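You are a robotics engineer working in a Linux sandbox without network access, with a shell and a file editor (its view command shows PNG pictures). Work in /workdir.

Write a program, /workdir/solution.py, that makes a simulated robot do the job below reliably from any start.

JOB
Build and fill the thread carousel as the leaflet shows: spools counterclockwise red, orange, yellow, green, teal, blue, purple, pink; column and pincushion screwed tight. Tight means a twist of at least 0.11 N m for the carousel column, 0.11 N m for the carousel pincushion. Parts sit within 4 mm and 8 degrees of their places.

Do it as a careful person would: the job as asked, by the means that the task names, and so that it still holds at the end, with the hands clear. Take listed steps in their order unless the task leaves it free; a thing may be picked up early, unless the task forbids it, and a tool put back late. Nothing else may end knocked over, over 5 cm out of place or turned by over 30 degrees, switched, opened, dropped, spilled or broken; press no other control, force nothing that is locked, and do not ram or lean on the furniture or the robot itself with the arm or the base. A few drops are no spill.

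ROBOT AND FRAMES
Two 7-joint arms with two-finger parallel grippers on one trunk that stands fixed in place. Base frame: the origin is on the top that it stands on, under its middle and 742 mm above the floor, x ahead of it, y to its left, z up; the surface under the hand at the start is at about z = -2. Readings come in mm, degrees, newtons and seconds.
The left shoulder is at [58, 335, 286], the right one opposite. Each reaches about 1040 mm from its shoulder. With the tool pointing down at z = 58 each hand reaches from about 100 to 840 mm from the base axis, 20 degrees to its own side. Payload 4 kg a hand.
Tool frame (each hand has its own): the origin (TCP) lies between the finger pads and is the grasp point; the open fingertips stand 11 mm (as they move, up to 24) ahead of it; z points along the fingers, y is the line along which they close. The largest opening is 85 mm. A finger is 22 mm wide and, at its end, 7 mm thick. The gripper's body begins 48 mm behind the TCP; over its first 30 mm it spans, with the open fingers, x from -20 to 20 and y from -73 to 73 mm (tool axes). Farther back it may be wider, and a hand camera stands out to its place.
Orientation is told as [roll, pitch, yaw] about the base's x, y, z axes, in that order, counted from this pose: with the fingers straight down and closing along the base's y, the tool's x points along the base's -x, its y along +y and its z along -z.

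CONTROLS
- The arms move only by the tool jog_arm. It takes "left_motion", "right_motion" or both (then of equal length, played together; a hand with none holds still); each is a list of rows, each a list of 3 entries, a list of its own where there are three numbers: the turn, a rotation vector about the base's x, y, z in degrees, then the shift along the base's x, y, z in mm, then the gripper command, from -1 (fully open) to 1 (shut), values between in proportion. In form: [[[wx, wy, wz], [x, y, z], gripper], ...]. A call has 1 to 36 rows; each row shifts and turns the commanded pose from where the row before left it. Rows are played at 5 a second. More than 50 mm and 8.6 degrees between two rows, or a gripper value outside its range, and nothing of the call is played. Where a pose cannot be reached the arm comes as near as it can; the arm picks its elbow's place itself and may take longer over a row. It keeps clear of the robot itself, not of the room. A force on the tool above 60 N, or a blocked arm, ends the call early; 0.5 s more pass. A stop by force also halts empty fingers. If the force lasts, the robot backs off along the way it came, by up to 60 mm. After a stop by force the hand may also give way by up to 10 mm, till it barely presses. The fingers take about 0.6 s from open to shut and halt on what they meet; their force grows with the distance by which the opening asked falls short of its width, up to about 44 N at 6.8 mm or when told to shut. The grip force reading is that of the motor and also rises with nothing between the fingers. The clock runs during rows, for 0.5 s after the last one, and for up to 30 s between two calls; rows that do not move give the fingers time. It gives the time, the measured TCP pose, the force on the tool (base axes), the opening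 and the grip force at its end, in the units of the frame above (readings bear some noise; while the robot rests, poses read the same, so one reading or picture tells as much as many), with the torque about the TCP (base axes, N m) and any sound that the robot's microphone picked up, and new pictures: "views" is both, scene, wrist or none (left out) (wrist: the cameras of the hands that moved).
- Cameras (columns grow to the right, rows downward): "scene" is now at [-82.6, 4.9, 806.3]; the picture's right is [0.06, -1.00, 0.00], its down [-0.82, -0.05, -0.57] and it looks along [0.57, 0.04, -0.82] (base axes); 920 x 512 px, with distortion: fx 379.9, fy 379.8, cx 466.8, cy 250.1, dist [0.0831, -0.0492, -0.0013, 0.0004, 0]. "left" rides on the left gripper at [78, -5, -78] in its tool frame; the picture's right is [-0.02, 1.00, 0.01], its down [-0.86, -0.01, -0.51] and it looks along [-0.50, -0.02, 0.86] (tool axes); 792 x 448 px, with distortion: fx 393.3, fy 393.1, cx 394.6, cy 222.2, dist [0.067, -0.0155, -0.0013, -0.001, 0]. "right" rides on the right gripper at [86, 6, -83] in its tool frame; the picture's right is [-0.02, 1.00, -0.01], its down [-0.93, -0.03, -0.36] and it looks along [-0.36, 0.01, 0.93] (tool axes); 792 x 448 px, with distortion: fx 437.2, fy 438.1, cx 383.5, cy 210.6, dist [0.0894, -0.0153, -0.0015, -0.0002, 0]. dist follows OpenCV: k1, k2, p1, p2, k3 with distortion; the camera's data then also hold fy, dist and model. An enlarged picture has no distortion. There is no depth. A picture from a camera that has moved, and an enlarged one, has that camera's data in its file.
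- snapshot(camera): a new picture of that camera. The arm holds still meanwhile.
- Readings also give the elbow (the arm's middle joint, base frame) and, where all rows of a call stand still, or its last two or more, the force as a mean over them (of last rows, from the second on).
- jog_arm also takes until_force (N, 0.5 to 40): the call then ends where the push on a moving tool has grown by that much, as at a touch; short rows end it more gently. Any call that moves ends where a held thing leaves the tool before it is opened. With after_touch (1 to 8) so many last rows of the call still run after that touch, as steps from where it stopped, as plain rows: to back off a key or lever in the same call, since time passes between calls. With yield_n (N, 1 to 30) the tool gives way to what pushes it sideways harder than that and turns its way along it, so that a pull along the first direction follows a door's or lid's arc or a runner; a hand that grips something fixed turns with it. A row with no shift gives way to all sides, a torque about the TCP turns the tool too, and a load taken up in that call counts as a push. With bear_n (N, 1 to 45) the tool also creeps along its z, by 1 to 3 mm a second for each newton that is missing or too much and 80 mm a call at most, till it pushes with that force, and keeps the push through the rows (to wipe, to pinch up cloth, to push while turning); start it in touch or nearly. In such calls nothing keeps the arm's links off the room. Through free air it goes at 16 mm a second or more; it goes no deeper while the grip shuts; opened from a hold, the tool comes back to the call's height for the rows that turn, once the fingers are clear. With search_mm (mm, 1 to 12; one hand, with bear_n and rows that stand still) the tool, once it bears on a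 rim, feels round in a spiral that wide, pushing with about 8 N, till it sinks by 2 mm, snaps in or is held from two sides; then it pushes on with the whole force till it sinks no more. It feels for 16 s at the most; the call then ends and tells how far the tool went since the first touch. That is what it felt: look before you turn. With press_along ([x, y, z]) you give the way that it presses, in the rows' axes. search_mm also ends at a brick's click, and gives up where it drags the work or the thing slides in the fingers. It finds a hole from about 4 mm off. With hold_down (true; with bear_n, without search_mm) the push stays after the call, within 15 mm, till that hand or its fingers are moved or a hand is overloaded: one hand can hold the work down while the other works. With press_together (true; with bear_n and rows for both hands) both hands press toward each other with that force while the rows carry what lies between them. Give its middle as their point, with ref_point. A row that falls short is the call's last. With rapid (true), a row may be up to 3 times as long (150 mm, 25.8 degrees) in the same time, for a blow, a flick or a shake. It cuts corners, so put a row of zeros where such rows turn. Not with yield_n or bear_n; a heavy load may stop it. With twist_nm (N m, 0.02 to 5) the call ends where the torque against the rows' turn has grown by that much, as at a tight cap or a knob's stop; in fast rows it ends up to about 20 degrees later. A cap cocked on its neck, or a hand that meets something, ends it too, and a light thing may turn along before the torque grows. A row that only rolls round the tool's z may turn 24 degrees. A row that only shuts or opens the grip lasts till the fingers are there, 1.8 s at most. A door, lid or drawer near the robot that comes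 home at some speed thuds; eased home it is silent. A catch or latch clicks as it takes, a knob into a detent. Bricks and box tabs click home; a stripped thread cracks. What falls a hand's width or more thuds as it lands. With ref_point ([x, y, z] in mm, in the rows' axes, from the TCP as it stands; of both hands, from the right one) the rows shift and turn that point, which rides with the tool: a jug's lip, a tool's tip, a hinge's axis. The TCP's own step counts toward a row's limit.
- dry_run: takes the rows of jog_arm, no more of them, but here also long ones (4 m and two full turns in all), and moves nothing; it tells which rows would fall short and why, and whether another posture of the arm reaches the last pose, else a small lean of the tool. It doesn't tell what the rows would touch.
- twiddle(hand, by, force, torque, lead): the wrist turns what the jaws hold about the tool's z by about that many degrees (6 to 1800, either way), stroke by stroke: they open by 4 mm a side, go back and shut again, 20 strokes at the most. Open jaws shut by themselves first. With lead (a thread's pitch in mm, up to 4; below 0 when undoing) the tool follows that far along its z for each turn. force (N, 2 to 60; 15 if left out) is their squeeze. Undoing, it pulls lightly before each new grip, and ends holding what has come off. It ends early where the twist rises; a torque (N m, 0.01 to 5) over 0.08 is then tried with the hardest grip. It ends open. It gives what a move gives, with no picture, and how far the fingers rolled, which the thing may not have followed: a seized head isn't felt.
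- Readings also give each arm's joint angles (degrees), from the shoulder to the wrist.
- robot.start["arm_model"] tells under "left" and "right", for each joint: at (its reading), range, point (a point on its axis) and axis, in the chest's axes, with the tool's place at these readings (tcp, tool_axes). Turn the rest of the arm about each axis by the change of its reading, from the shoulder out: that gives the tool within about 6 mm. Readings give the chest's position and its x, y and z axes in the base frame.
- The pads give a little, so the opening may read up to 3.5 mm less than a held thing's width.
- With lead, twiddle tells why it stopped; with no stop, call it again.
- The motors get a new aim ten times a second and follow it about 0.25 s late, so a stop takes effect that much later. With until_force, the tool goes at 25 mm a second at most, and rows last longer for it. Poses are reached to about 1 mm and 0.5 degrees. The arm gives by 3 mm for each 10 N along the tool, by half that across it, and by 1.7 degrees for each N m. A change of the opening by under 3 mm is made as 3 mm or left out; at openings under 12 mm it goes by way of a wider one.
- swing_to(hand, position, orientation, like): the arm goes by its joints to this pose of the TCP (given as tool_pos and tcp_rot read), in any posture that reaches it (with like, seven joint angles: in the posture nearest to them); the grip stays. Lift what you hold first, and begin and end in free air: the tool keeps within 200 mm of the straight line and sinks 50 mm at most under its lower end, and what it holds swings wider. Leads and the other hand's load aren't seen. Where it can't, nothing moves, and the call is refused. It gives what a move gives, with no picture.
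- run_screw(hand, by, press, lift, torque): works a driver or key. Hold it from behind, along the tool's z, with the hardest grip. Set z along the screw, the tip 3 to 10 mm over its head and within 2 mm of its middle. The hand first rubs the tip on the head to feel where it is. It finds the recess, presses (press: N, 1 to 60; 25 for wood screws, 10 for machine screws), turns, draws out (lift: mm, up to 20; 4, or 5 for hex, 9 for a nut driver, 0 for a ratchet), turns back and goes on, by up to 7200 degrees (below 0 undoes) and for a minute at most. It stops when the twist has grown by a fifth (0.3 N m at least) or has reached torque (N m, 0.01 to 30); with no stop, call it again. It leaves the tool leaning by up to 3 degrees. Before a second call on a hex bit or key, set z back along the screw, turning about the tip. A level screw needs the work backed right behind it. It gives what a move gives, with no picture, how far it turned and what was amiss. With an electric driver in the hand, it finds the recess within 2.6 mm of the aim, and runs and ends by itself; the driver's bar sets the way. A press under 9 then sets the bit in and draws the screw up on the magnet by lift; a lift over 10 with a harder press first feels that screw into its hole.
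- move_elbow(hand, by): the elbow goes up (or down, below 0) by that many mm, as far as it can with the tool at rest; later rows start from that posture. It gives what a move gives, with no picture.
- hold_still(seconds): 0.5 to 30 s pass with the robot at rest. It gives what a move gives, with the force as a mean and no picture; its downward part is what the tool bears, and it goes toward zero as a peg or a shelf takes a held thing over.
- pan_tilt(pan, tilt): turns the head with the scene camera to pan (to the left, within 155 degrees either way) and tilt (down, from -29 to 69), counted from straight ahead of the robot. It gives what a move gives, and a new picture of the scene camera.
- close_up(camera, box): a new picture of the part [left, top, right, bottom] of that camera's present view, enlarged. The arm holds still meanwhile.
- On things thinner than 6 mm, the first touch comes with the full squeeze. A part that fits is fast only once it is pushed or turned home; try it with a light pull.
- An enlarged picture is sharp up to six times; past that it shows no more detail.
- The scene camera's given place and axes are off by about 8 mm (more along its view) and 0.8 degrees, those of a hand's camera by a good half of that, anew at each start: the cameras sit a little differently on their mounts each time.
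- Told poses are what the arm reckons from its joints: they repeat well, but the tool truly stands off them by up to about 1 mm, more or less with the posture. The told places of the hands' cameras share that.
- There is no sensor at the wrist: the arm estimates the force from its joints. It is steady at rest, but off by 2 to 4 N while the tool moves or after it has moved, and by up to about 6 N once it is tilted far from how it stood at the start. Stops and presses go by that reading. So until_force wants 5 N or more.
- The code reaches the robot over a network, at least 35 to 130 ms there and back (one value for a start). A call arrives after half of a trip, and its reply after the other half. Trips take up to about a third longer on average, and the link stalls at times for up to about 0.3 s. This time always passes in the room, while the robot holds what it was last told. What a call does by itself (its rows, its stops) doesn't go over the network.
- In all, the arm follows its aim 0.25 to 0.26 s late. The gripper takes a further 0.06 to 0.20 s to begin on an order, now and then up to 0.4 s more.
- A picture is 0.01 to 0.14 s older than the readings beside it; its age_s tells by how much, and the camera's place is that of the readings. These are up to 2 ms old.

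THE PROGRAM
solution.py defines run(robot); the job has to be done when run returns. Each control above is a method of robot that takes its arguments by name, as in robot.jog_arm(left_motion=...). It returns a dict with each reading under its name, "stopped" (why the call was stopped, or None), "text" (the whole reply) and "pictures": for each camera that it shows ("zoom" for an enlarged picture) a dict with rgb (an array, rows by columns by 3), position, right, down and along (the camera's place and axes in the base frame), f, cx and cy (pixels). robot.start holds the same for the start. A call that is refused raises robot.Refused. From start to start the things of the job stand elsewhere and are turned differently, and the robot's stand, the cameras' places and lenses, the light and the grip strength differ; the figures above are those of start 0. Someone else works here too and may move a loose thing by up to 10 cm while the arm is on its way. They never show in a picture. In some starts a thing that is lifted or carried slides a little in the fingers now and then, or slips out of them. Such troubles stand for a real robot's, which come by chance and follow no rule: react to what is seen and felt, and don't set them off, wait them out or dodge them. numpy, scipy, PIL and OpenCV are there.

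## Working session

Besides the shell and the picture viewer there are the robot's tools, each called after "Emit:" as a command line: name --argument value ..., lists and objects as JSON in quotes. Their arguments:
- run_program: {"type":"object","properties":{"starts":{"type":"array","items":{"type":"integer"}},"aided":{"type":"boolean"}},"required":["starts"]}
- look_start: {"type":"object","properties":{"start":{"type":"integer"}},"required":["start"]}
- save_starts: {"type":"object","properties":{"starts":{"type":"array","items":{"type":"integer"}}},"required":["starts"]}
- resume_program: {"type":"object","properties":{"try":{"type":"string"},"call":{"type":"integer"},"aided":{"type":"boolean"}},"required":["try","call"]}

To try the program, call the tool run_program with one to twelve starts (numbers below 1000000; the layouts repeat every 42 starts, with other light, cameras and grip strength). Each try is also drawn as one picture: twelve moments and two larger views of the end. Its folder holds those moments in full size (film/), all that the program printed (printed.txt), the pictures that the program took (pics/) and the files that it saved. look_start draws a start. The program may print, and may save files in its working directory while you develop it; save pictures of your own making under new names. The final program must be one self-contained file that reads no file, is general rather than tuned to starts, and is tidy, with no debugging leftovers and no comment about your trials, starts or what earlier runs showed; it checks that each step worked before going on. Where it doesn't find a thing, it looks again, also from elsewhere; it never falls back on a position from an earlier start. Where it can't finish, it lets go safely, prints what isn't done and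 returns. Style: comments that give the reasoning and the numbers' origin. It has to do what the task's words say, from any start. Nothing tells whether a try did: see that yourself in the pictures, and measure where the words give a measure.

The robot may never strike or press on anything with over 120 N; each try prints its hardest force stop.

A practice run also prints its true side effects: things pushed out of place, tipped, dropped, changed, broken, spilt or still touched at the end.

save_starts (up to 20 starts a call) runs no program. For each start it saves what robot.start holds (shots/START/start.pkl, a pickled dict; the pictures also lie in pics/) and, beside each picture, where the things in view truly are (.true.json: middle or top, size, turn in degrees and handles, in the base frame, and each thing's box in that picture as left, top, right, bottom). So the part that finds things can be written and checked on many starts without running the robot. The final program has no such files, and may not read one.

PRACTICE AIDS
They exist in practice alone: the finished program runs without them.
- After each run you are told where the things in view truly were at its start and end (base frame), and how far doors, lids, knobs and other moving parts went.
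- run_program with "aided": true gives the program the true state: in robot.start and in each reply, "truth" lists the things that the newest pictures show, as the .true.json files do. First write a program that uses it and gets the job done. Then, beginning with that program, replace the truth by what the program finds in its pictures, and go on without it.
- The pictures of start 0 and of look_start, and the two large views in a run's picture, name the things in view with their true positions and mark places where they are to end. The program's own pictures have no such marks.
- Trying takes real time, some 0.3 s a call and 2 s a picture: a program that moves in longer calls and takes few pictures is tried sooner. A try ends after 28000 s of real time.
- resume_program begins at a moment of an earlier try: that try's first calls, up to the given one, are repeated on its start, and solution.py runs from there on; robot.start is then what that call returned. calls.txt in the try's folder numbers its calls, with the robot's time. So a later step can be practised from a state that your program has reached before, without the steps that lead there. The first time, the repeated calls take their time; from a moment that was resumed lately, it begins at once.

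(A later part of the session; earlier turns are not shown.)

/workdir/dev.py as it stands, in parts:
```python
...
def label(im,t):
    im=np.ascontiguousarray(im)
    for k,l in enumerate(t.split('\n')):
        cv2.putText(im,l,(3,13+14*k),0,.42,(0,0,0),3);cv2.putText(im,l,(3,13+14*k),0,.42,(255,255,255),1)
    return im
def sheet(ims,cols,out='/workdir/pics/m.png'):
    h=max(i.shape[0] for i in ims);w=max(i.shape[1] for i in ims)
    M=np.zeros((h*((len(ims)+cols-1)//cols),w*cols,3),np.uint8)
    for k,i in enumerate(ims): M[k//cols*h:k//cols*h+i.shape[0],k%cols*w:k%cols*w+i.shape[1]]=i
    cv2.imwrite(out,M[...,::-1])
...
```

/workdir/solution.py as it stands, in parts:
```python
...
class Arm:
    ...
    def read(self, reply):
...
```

View /workdir/pics/m.png

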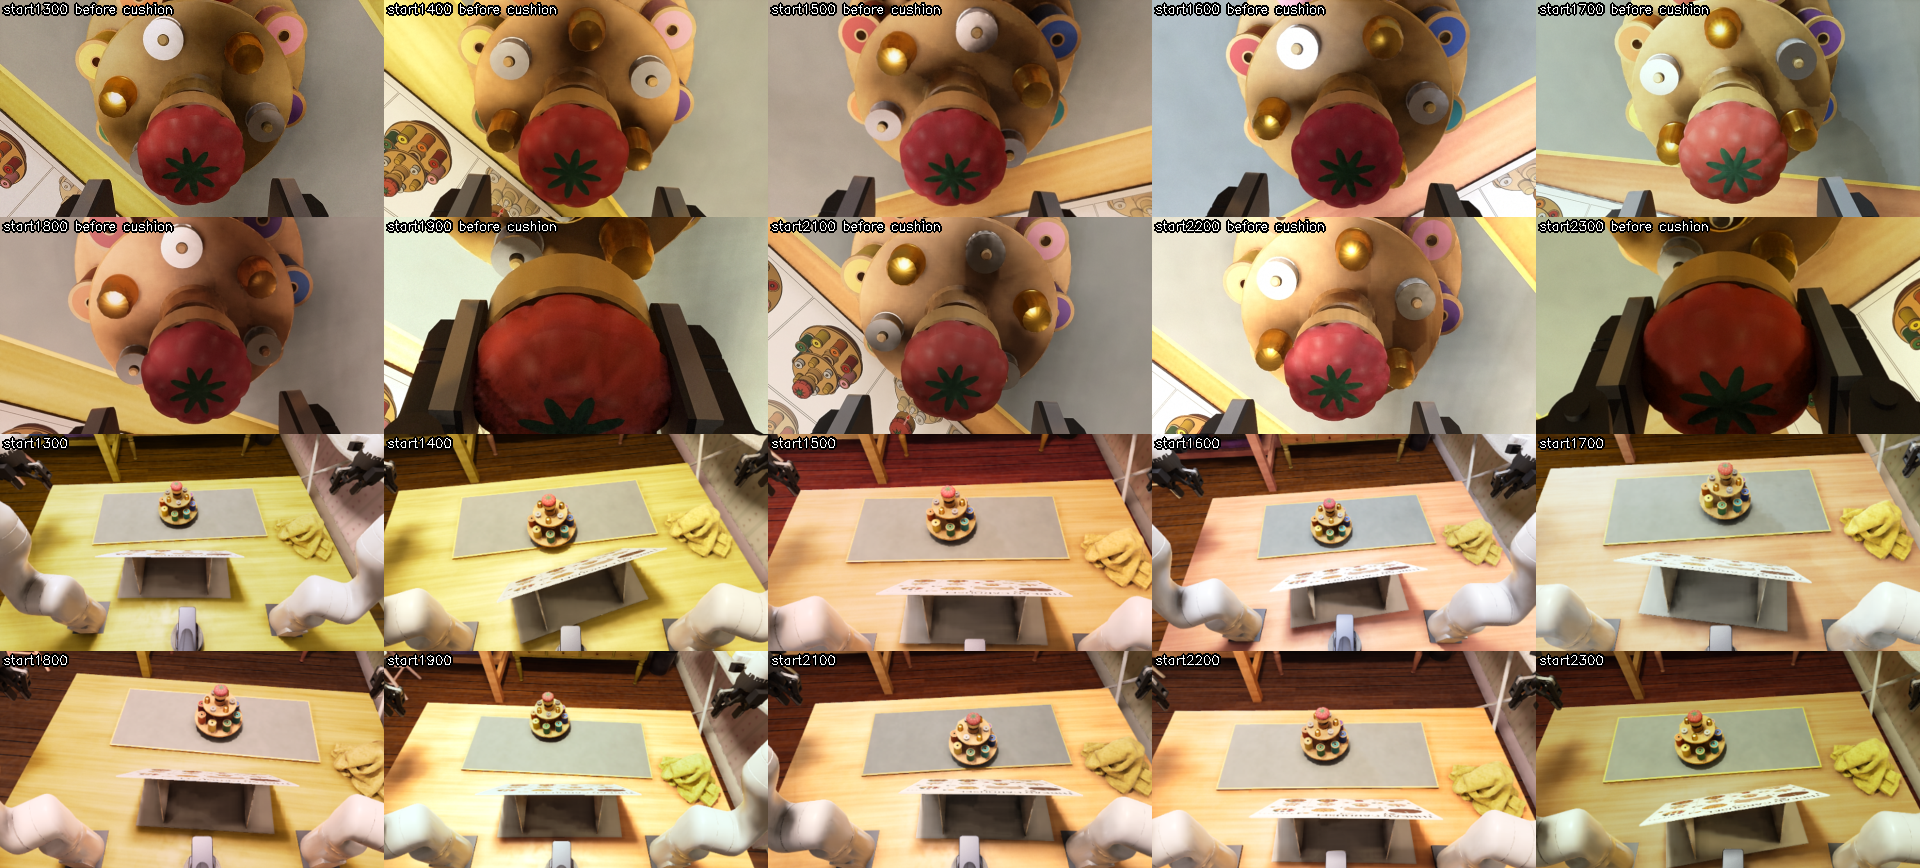

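View /workdir/pics/m2.png

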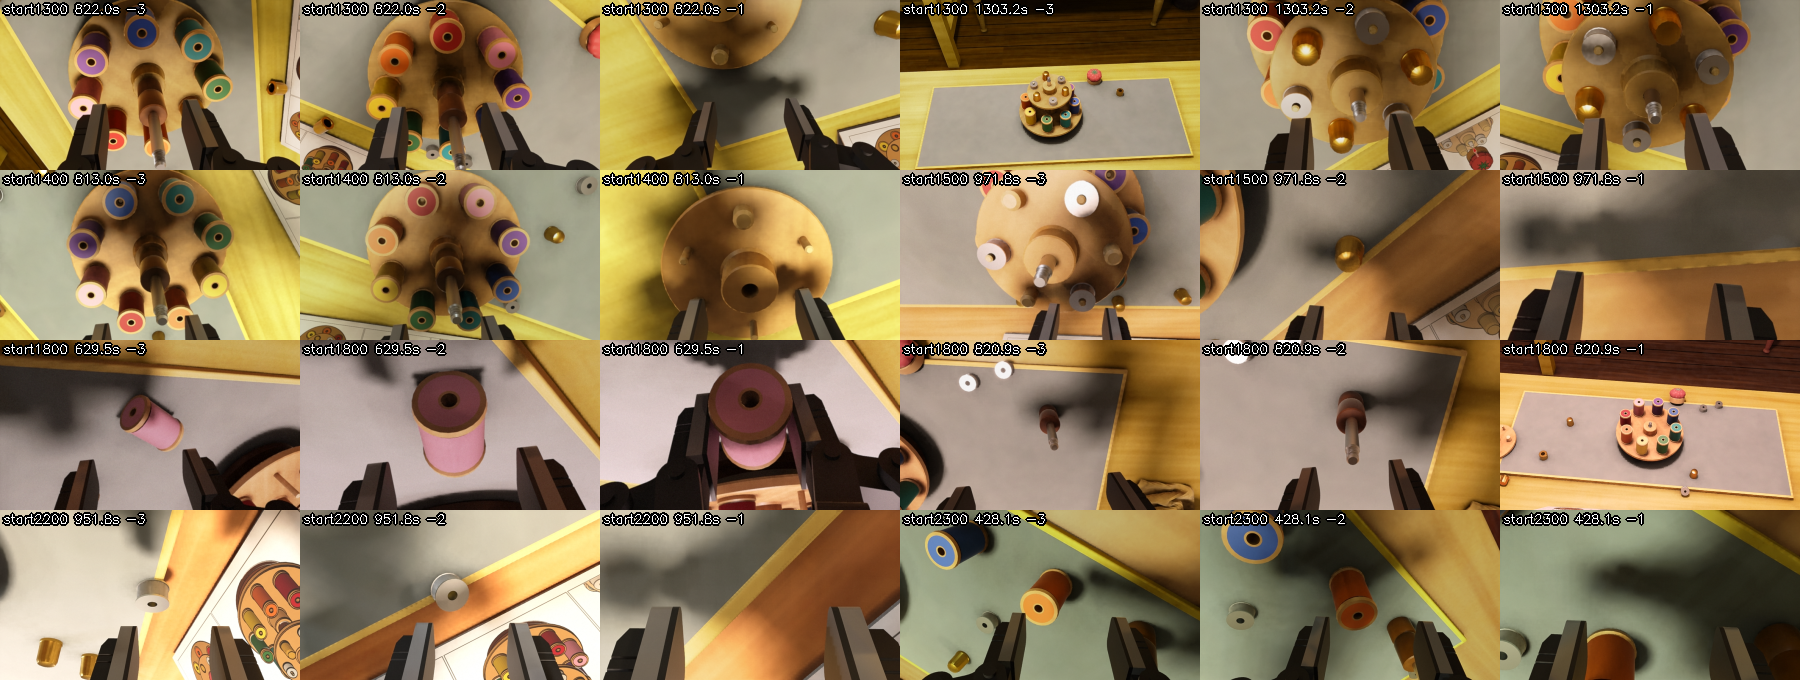

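```bash
cd /workdir && head -3 runs/050_start1300/calls.txt; for p in "1300 822" "1300 1303" "1400 813" "1500 971" "1800 629" "1800 820" "2200 951" "2300 428"; do set -- $p; echo "== $1 $2"; awk -v t=$2 '$1 ~ /^[0-9]/ && $2>t-60 && $2<=t+1' runs/050_start$1/calls.txt | cut -c1-150 | awk '{$3="";print}' | tr '\n' '|' | cut -c1-900; echo; done; sed -n '/def twiddle/,/def twist/p;/def twist/,/^$/p' solution.py
cat > t91.py <<'E'
exec(open('dev.py').read())
ims=[]
for d in sorted(glob.glob('runs/050*')):
    Z=sorted(glob.glob(d+'/pics/*_zoom.png'),key=lambda f:int(f.split('/')[-1].split('_')[0]))
    for z in Z[-2:]:
        im=cv2.imread(z)[...,::-1][:,146:646]
        ims.append(label(cv2.resize(im,(330,295),interpolation=cv2.INTER_AREA),d[9:]))
sheet(ims,6,'/workdir/pics/m3.png')
E
timeout 100 python3 t91.py
```

```text
1 2.2 s jog_arm
2 8.2 s jog_arm
3 10.3 s jog_arm
== 1300 822
347 762.3  jog_arm|348 763.8  jog_arm|349 765.0  jog_arm|350 766.5  jog_arm|351 767.9  jog_arm|352 779.3  twiddle|353 780.3  jog_arm|354 781.5  jog_arm|355 782.6  jog_arm|356 785.4  jog_arm|357 785.6  close_up|358 787.2  jog_arm|359 787.3  close_up|360 795.3  jog_arm|361 797.8  jog_arm|362 797.9  close_up|363 804.4  jog_arm|364 804.6  close_up|365 811.2  jog_arm|366 811.4  close_up|367 813.0  jog_arm|368 816.3  jog_arm|369 816.4  close_up|370 819.3  jog_arm|371 821.9  jog_arm|372 822.0  close_up|373 822.6  close_up|374 822.7  close_up|375 822.9  close_up|376 823.0  close_up|

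== 1300 1303
592 1244.2  jog_arm|593 1245.7  jog_arm|594 1247.3  jog_arm|595 1247.5  close_up|596 1254.7  jog_arm|597 1256.5  jog_arm|598 1257.8  jog_arm|599 1259.4  jog_arm|600 1266.3  jog_arm|601 1266.4  close_up|602 1270.3  jog_arm|603 1270.4  close_up|604 1272.5  jog_arm|605 1274.3  jog_arm|606 1274.5  close_up|607 1276.9  jog_arm|608 1278.1  jog_arm|609 1279.8  jog_arm|610 1283.0  jog_arm|611 1285.8  jog_arm|612 1290.1  jog_arm|613 1290.2  close_up|614 1294.8  jog_arm|615 1295.1  close_up|616 1298.5  jog_arm|617 1298.6  close_up|618 1303.0  jog_arm|619 1303.2  close_up|620 1303.3  close_up|621 1303.5  close_up|622 1303.6  close_up|623 1303.7  close_up|624 1303.9  close_up|625 1304.0  close_up|

== 1400 813
357 759.6  twiddle|358 760.6  jog_arm|359 761.6  jog_arm|360 762.6  jog_arm|361 765.4  jog_arm|362 765.5  close_up|363 768.3  jog_arm|364 768.4  close_up|365 775.7  jog_arm|366 777.9  jog_arm|367 778.0  close_up|368 781.8  jog_arm|369 781.9  close_up|370 789.3  jog_arm|371 789.4  close_up|372 795.6  jog_arm|373 795.7  close_up|374 797.3  jog_arm|375 801.7  jog_arm|376 801.8  close_up|377 804.4  jog_arm|378 805.8  jog_arm|379 807.7  jog_arm|380 810.5  jog_arm|381 812.9  jog_arm|382 813.0  close_up|383 813.4  close_up|384 813.5  close_up|385 813.6  close_up|386 813.7  close_up|387 813.8  close_up|388 813.9  close_up|389 814.0  close_up|

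== 1500 971
422 911.3  jog_arm|423 911.4  close_up|424 911.7  close_up|425 912.9  jog_arm|426 913.7  jog_arm|427 914.6  jog_arm|428 915.4  jog_arm|429 918.2  jog_arm|430 919.5  jog_arm|431 920.9  jog_arm|432 921.1  close_up|433 926.4  jog_arm|434 926.6  close_up|435 928.3  jog_arm|436 929.5  jog_arm|437 929.7  close_up|438 932.0  jog_arm|439 933.5  jog_arm|440 935.2  jog_arm|441 939.5  jog_arm|442 939.7  close_up|443 939.9  close_up|444 941.1  jog_arm|445 941.9  jog_arm|446 942.8  jog_arm|447 943.6  jog_arm|448 946.4  jog_arm|449 947.7  jog_arm|450 949.3  jog_arm|451 949.5  close_up|452 958.5  jog_arm|453 958.6  close_up|454 961.4  jog_arm|455 963.7  jog_arm|456 963.8  close_up|457 966.7  jog_arm|458 971.6  jog_arm|459 971.8  close_up|460 972.0  close_up|

== 1800 629
292 572.1  jog_arm|293 572.2  close_up|294 574.3  jog_arm|295 576.5  jog_arm|296 576.6  close_up|297 579.8  jog_arm|298 581.2  jog_arm|299 582.8  jog_arm|300 582.9  close_up|301 591.6  jog_arm|302 593.8  jog_arm|303 595.2  jog_arm|304 597.1  jog_arm|305 603.3  jog_arm|306 603.4  close_up|307 607.2  jog_arm|308 607.3  close_up|309 609.3  jog_arm|310 612.1  jog_arm|311 612.2  close_up|312 615.6  jog_arm|313 617.0  jog_arm|314 618.6  jog_arm|315 618.7  close_up|316 622.2  jog_arm|317 625.0  jog_arm|318 629.4  jog_arm|319 629.5  close_up|320 629.8  close_up|321 629.9  close_up|322 630.0  close_up|

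== 1800 820
371 761.1  jog_arm|372 762.7  jog_arm|373 765.8  jog_arm|374 765.8  close_up|375 766.1  close_up|376 767.3  jog_arm|377 768.1  jog_arm|378 769.0  jog_arm|379 769.8  jog_arm|380 773.4  jog_arm|381 774.6  jog_arm|382 776.6  jog_arm|383 776.7  close_up|384 783.7  jog_arm|385 786.5  jog_arm|386 786.6  close_up|387 788.8  jog_arm|388 790.0  jog_arm|389 790.1  close_up|390 795.1  jog_arm|391 796.5  jog_arm|392 798.2  jog_arm|393 801.0  jog_arm|394 804.0  jog_arm|395 804.1  close_up|396 805.4  jog_arm|397 809.3  jog_arm|398 812.9  jog_arm|399 814.4  jog_arm|400 815.9  jog_arm|401 818.2  jog_arm|402 820.8  jog_arm|403 820.9  close_up|404 821.0  close_up|

== 2200 951
407 893.0  jog_arm|408 894.2  jog_arm|409 895.8  jog_arm|410 895.9  close_up|411 903.3  jog_arm|412 903.3  close_up|413 905.4  jog_arm|414 907.0  jog_arm|415 907.1  close_up|416 909.5  jog_arm|417 910.9  jog_arm|418 912.5  jog_arm|419 916.4  jog_arm|420 916.5  close_up|421 917.7  close_up|422 918.8  jog_arm|423 919.5  jog_arm|424 920.3  jog_arm|425 921.1  jog_arm|426 923.9  jog_arm|427 925.0  jog_arm|428 926.4  jog_arm|429 926.5  close_up|430 934.6  jog_arm|431 934.7  close_up|432 939.3  jog_arm|433 939.4  close_up|434 941.5  jog_arm|435 944.2  jog_arm|436 944.3  close_up|437 947.1  jog_arm|438 951.8  jog_arm|439 951.8  close_up|440 952.0  close_up|

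== 2300 428
164 369.8  jog_arm|165 369.8  close_up|166 373.0  jog_arm|167 374.2  jog_arm|168 375.8  jog_arm|169 375.8  close_up|170 388.7  jog_arm|171 390.4  jog_arm|172 391.6  jog_arm|173 393.6  jog_arm|174 408.4  jog_arm|175 409.2  jog_arm|176 413.7  jog_arm|177 413.7  close_up|178 416.7  jog_arm|179 416.8  close_up|180 418.8  jog_arm|181 420.8  jog_arm|182 420.8  close_up|183 423.6  jog_arm|184 428.0  jog_arm|185 428.1  close_up|186 428.3  close_up|187 428.4  close_up|188 428.4  close_up|189 428.5  close_up|190 428.6  close_up|191 428.7  close_up|192 428.8  close_up|

    def twiddle(self, degrees):
        """Screws the part in by about this much at most. Tells whether it came tight on the way.
        The strokes keep well off the last joint's ends, where the arm would stray and drag the carousel.
        The fingers end open and turned as they began."""
        began, stopped = self.wound, None
        while degrees > 0:
            stroke = float(max(min(100 - self.wound, degrees), 10))
            reply = self.read(self.robot.twiddle(hand=self.side, by=stroke, force=10, torque=TIGHTEN, lead=PITCH))
            self.aim, stopped = self.tool, reply["stopped"]
            degrees = 0 if stopped else degrees - stroke
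            self.jaws(HOLDS[self.load.shape][0] + 10)
            self.roll((-120 if degrees > 0 else began) - self.wound)
        return "torque" in (stopped or "")

    def twist(self, degrees):
    def twist(self, degrees):
        """The twist that the part between the fingers withstands when they turn on it. The reading's
        offset stays put while the arm rests, so the twist is what vanishes when they let go."""
        opening = self.opening
        self.roll(-degrees)
        self.jaws(0)
        self.roll(degrees)
        held = self.torque[2]
        self.jaws(opening)
        return held - self.torque[2]
```

View /workdir/pics/m3.png

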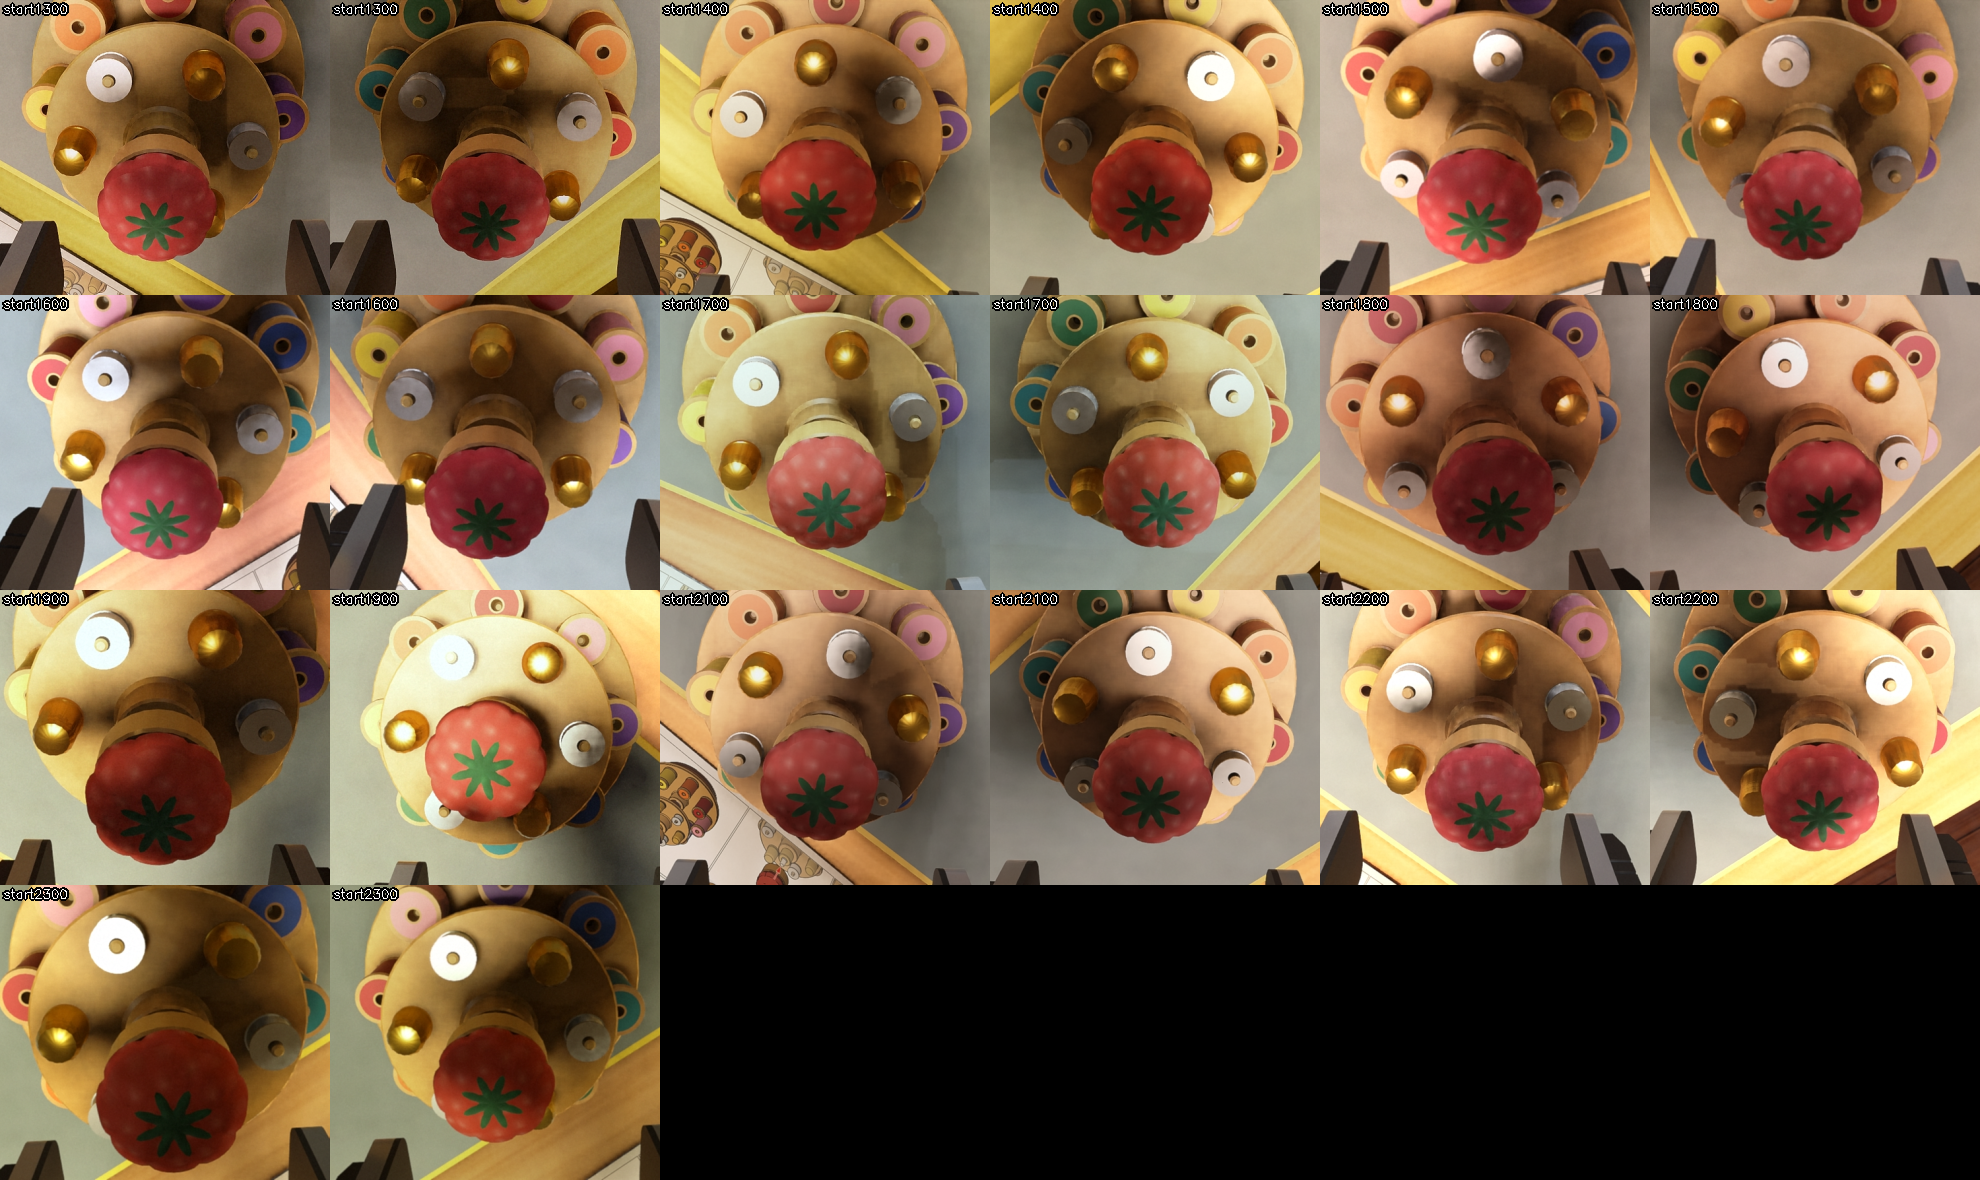

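```bash
cd /workdir && cmp solution.py final_050.py && cmp solution.py runs/050_start1300/solution.py && echo same; head -24 solution.py; grep -n -i -E '#DEV|trial|earlier run|seed|start [0-9]|starts|truth|pickle|open\(|imread|imwrite|sleep' solution.py; grep -n 'print(' solution.py
```

```text
same
"""Builds and fills the thread carousel.

Every part is a turned body of known size, so it is found by fitting its outline to the edges in
enlarged pictures. The cameras are first calibrated on the carousel's base. A survey then finds all
parts, and each step of the leaflet goes the same way: look closely at the part, take it (standing
it up or passing it on first, if need be), see how it sits in the fingers, look at its pin, lower it
by touch, screw it tight if it has a thread, and see that it is seated. Whatever goes wrong raises
`Trouble`; the robot then frees its hand, surveys the bench anew and tries that step again.

Lengths are in mm and angles in degrees, in the robot's base frame unless said otherwise.
"""
import copy
import itertools

import cv2
import numpy as np
from scipy.optimize import least_squares, linear_sum_assignment
from scipy.spatial.transform import Rotation


# ---------------------------------------------------------------- geometry

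UP = np.array([0.0, 0.0, 1.0])

2094:                print(f"While clearing the hands: {trouble}.")
2096:        print(f"Stopped because {reason}.", f"Not on the carousel: {left}." if left else "The last check is not done.")
```

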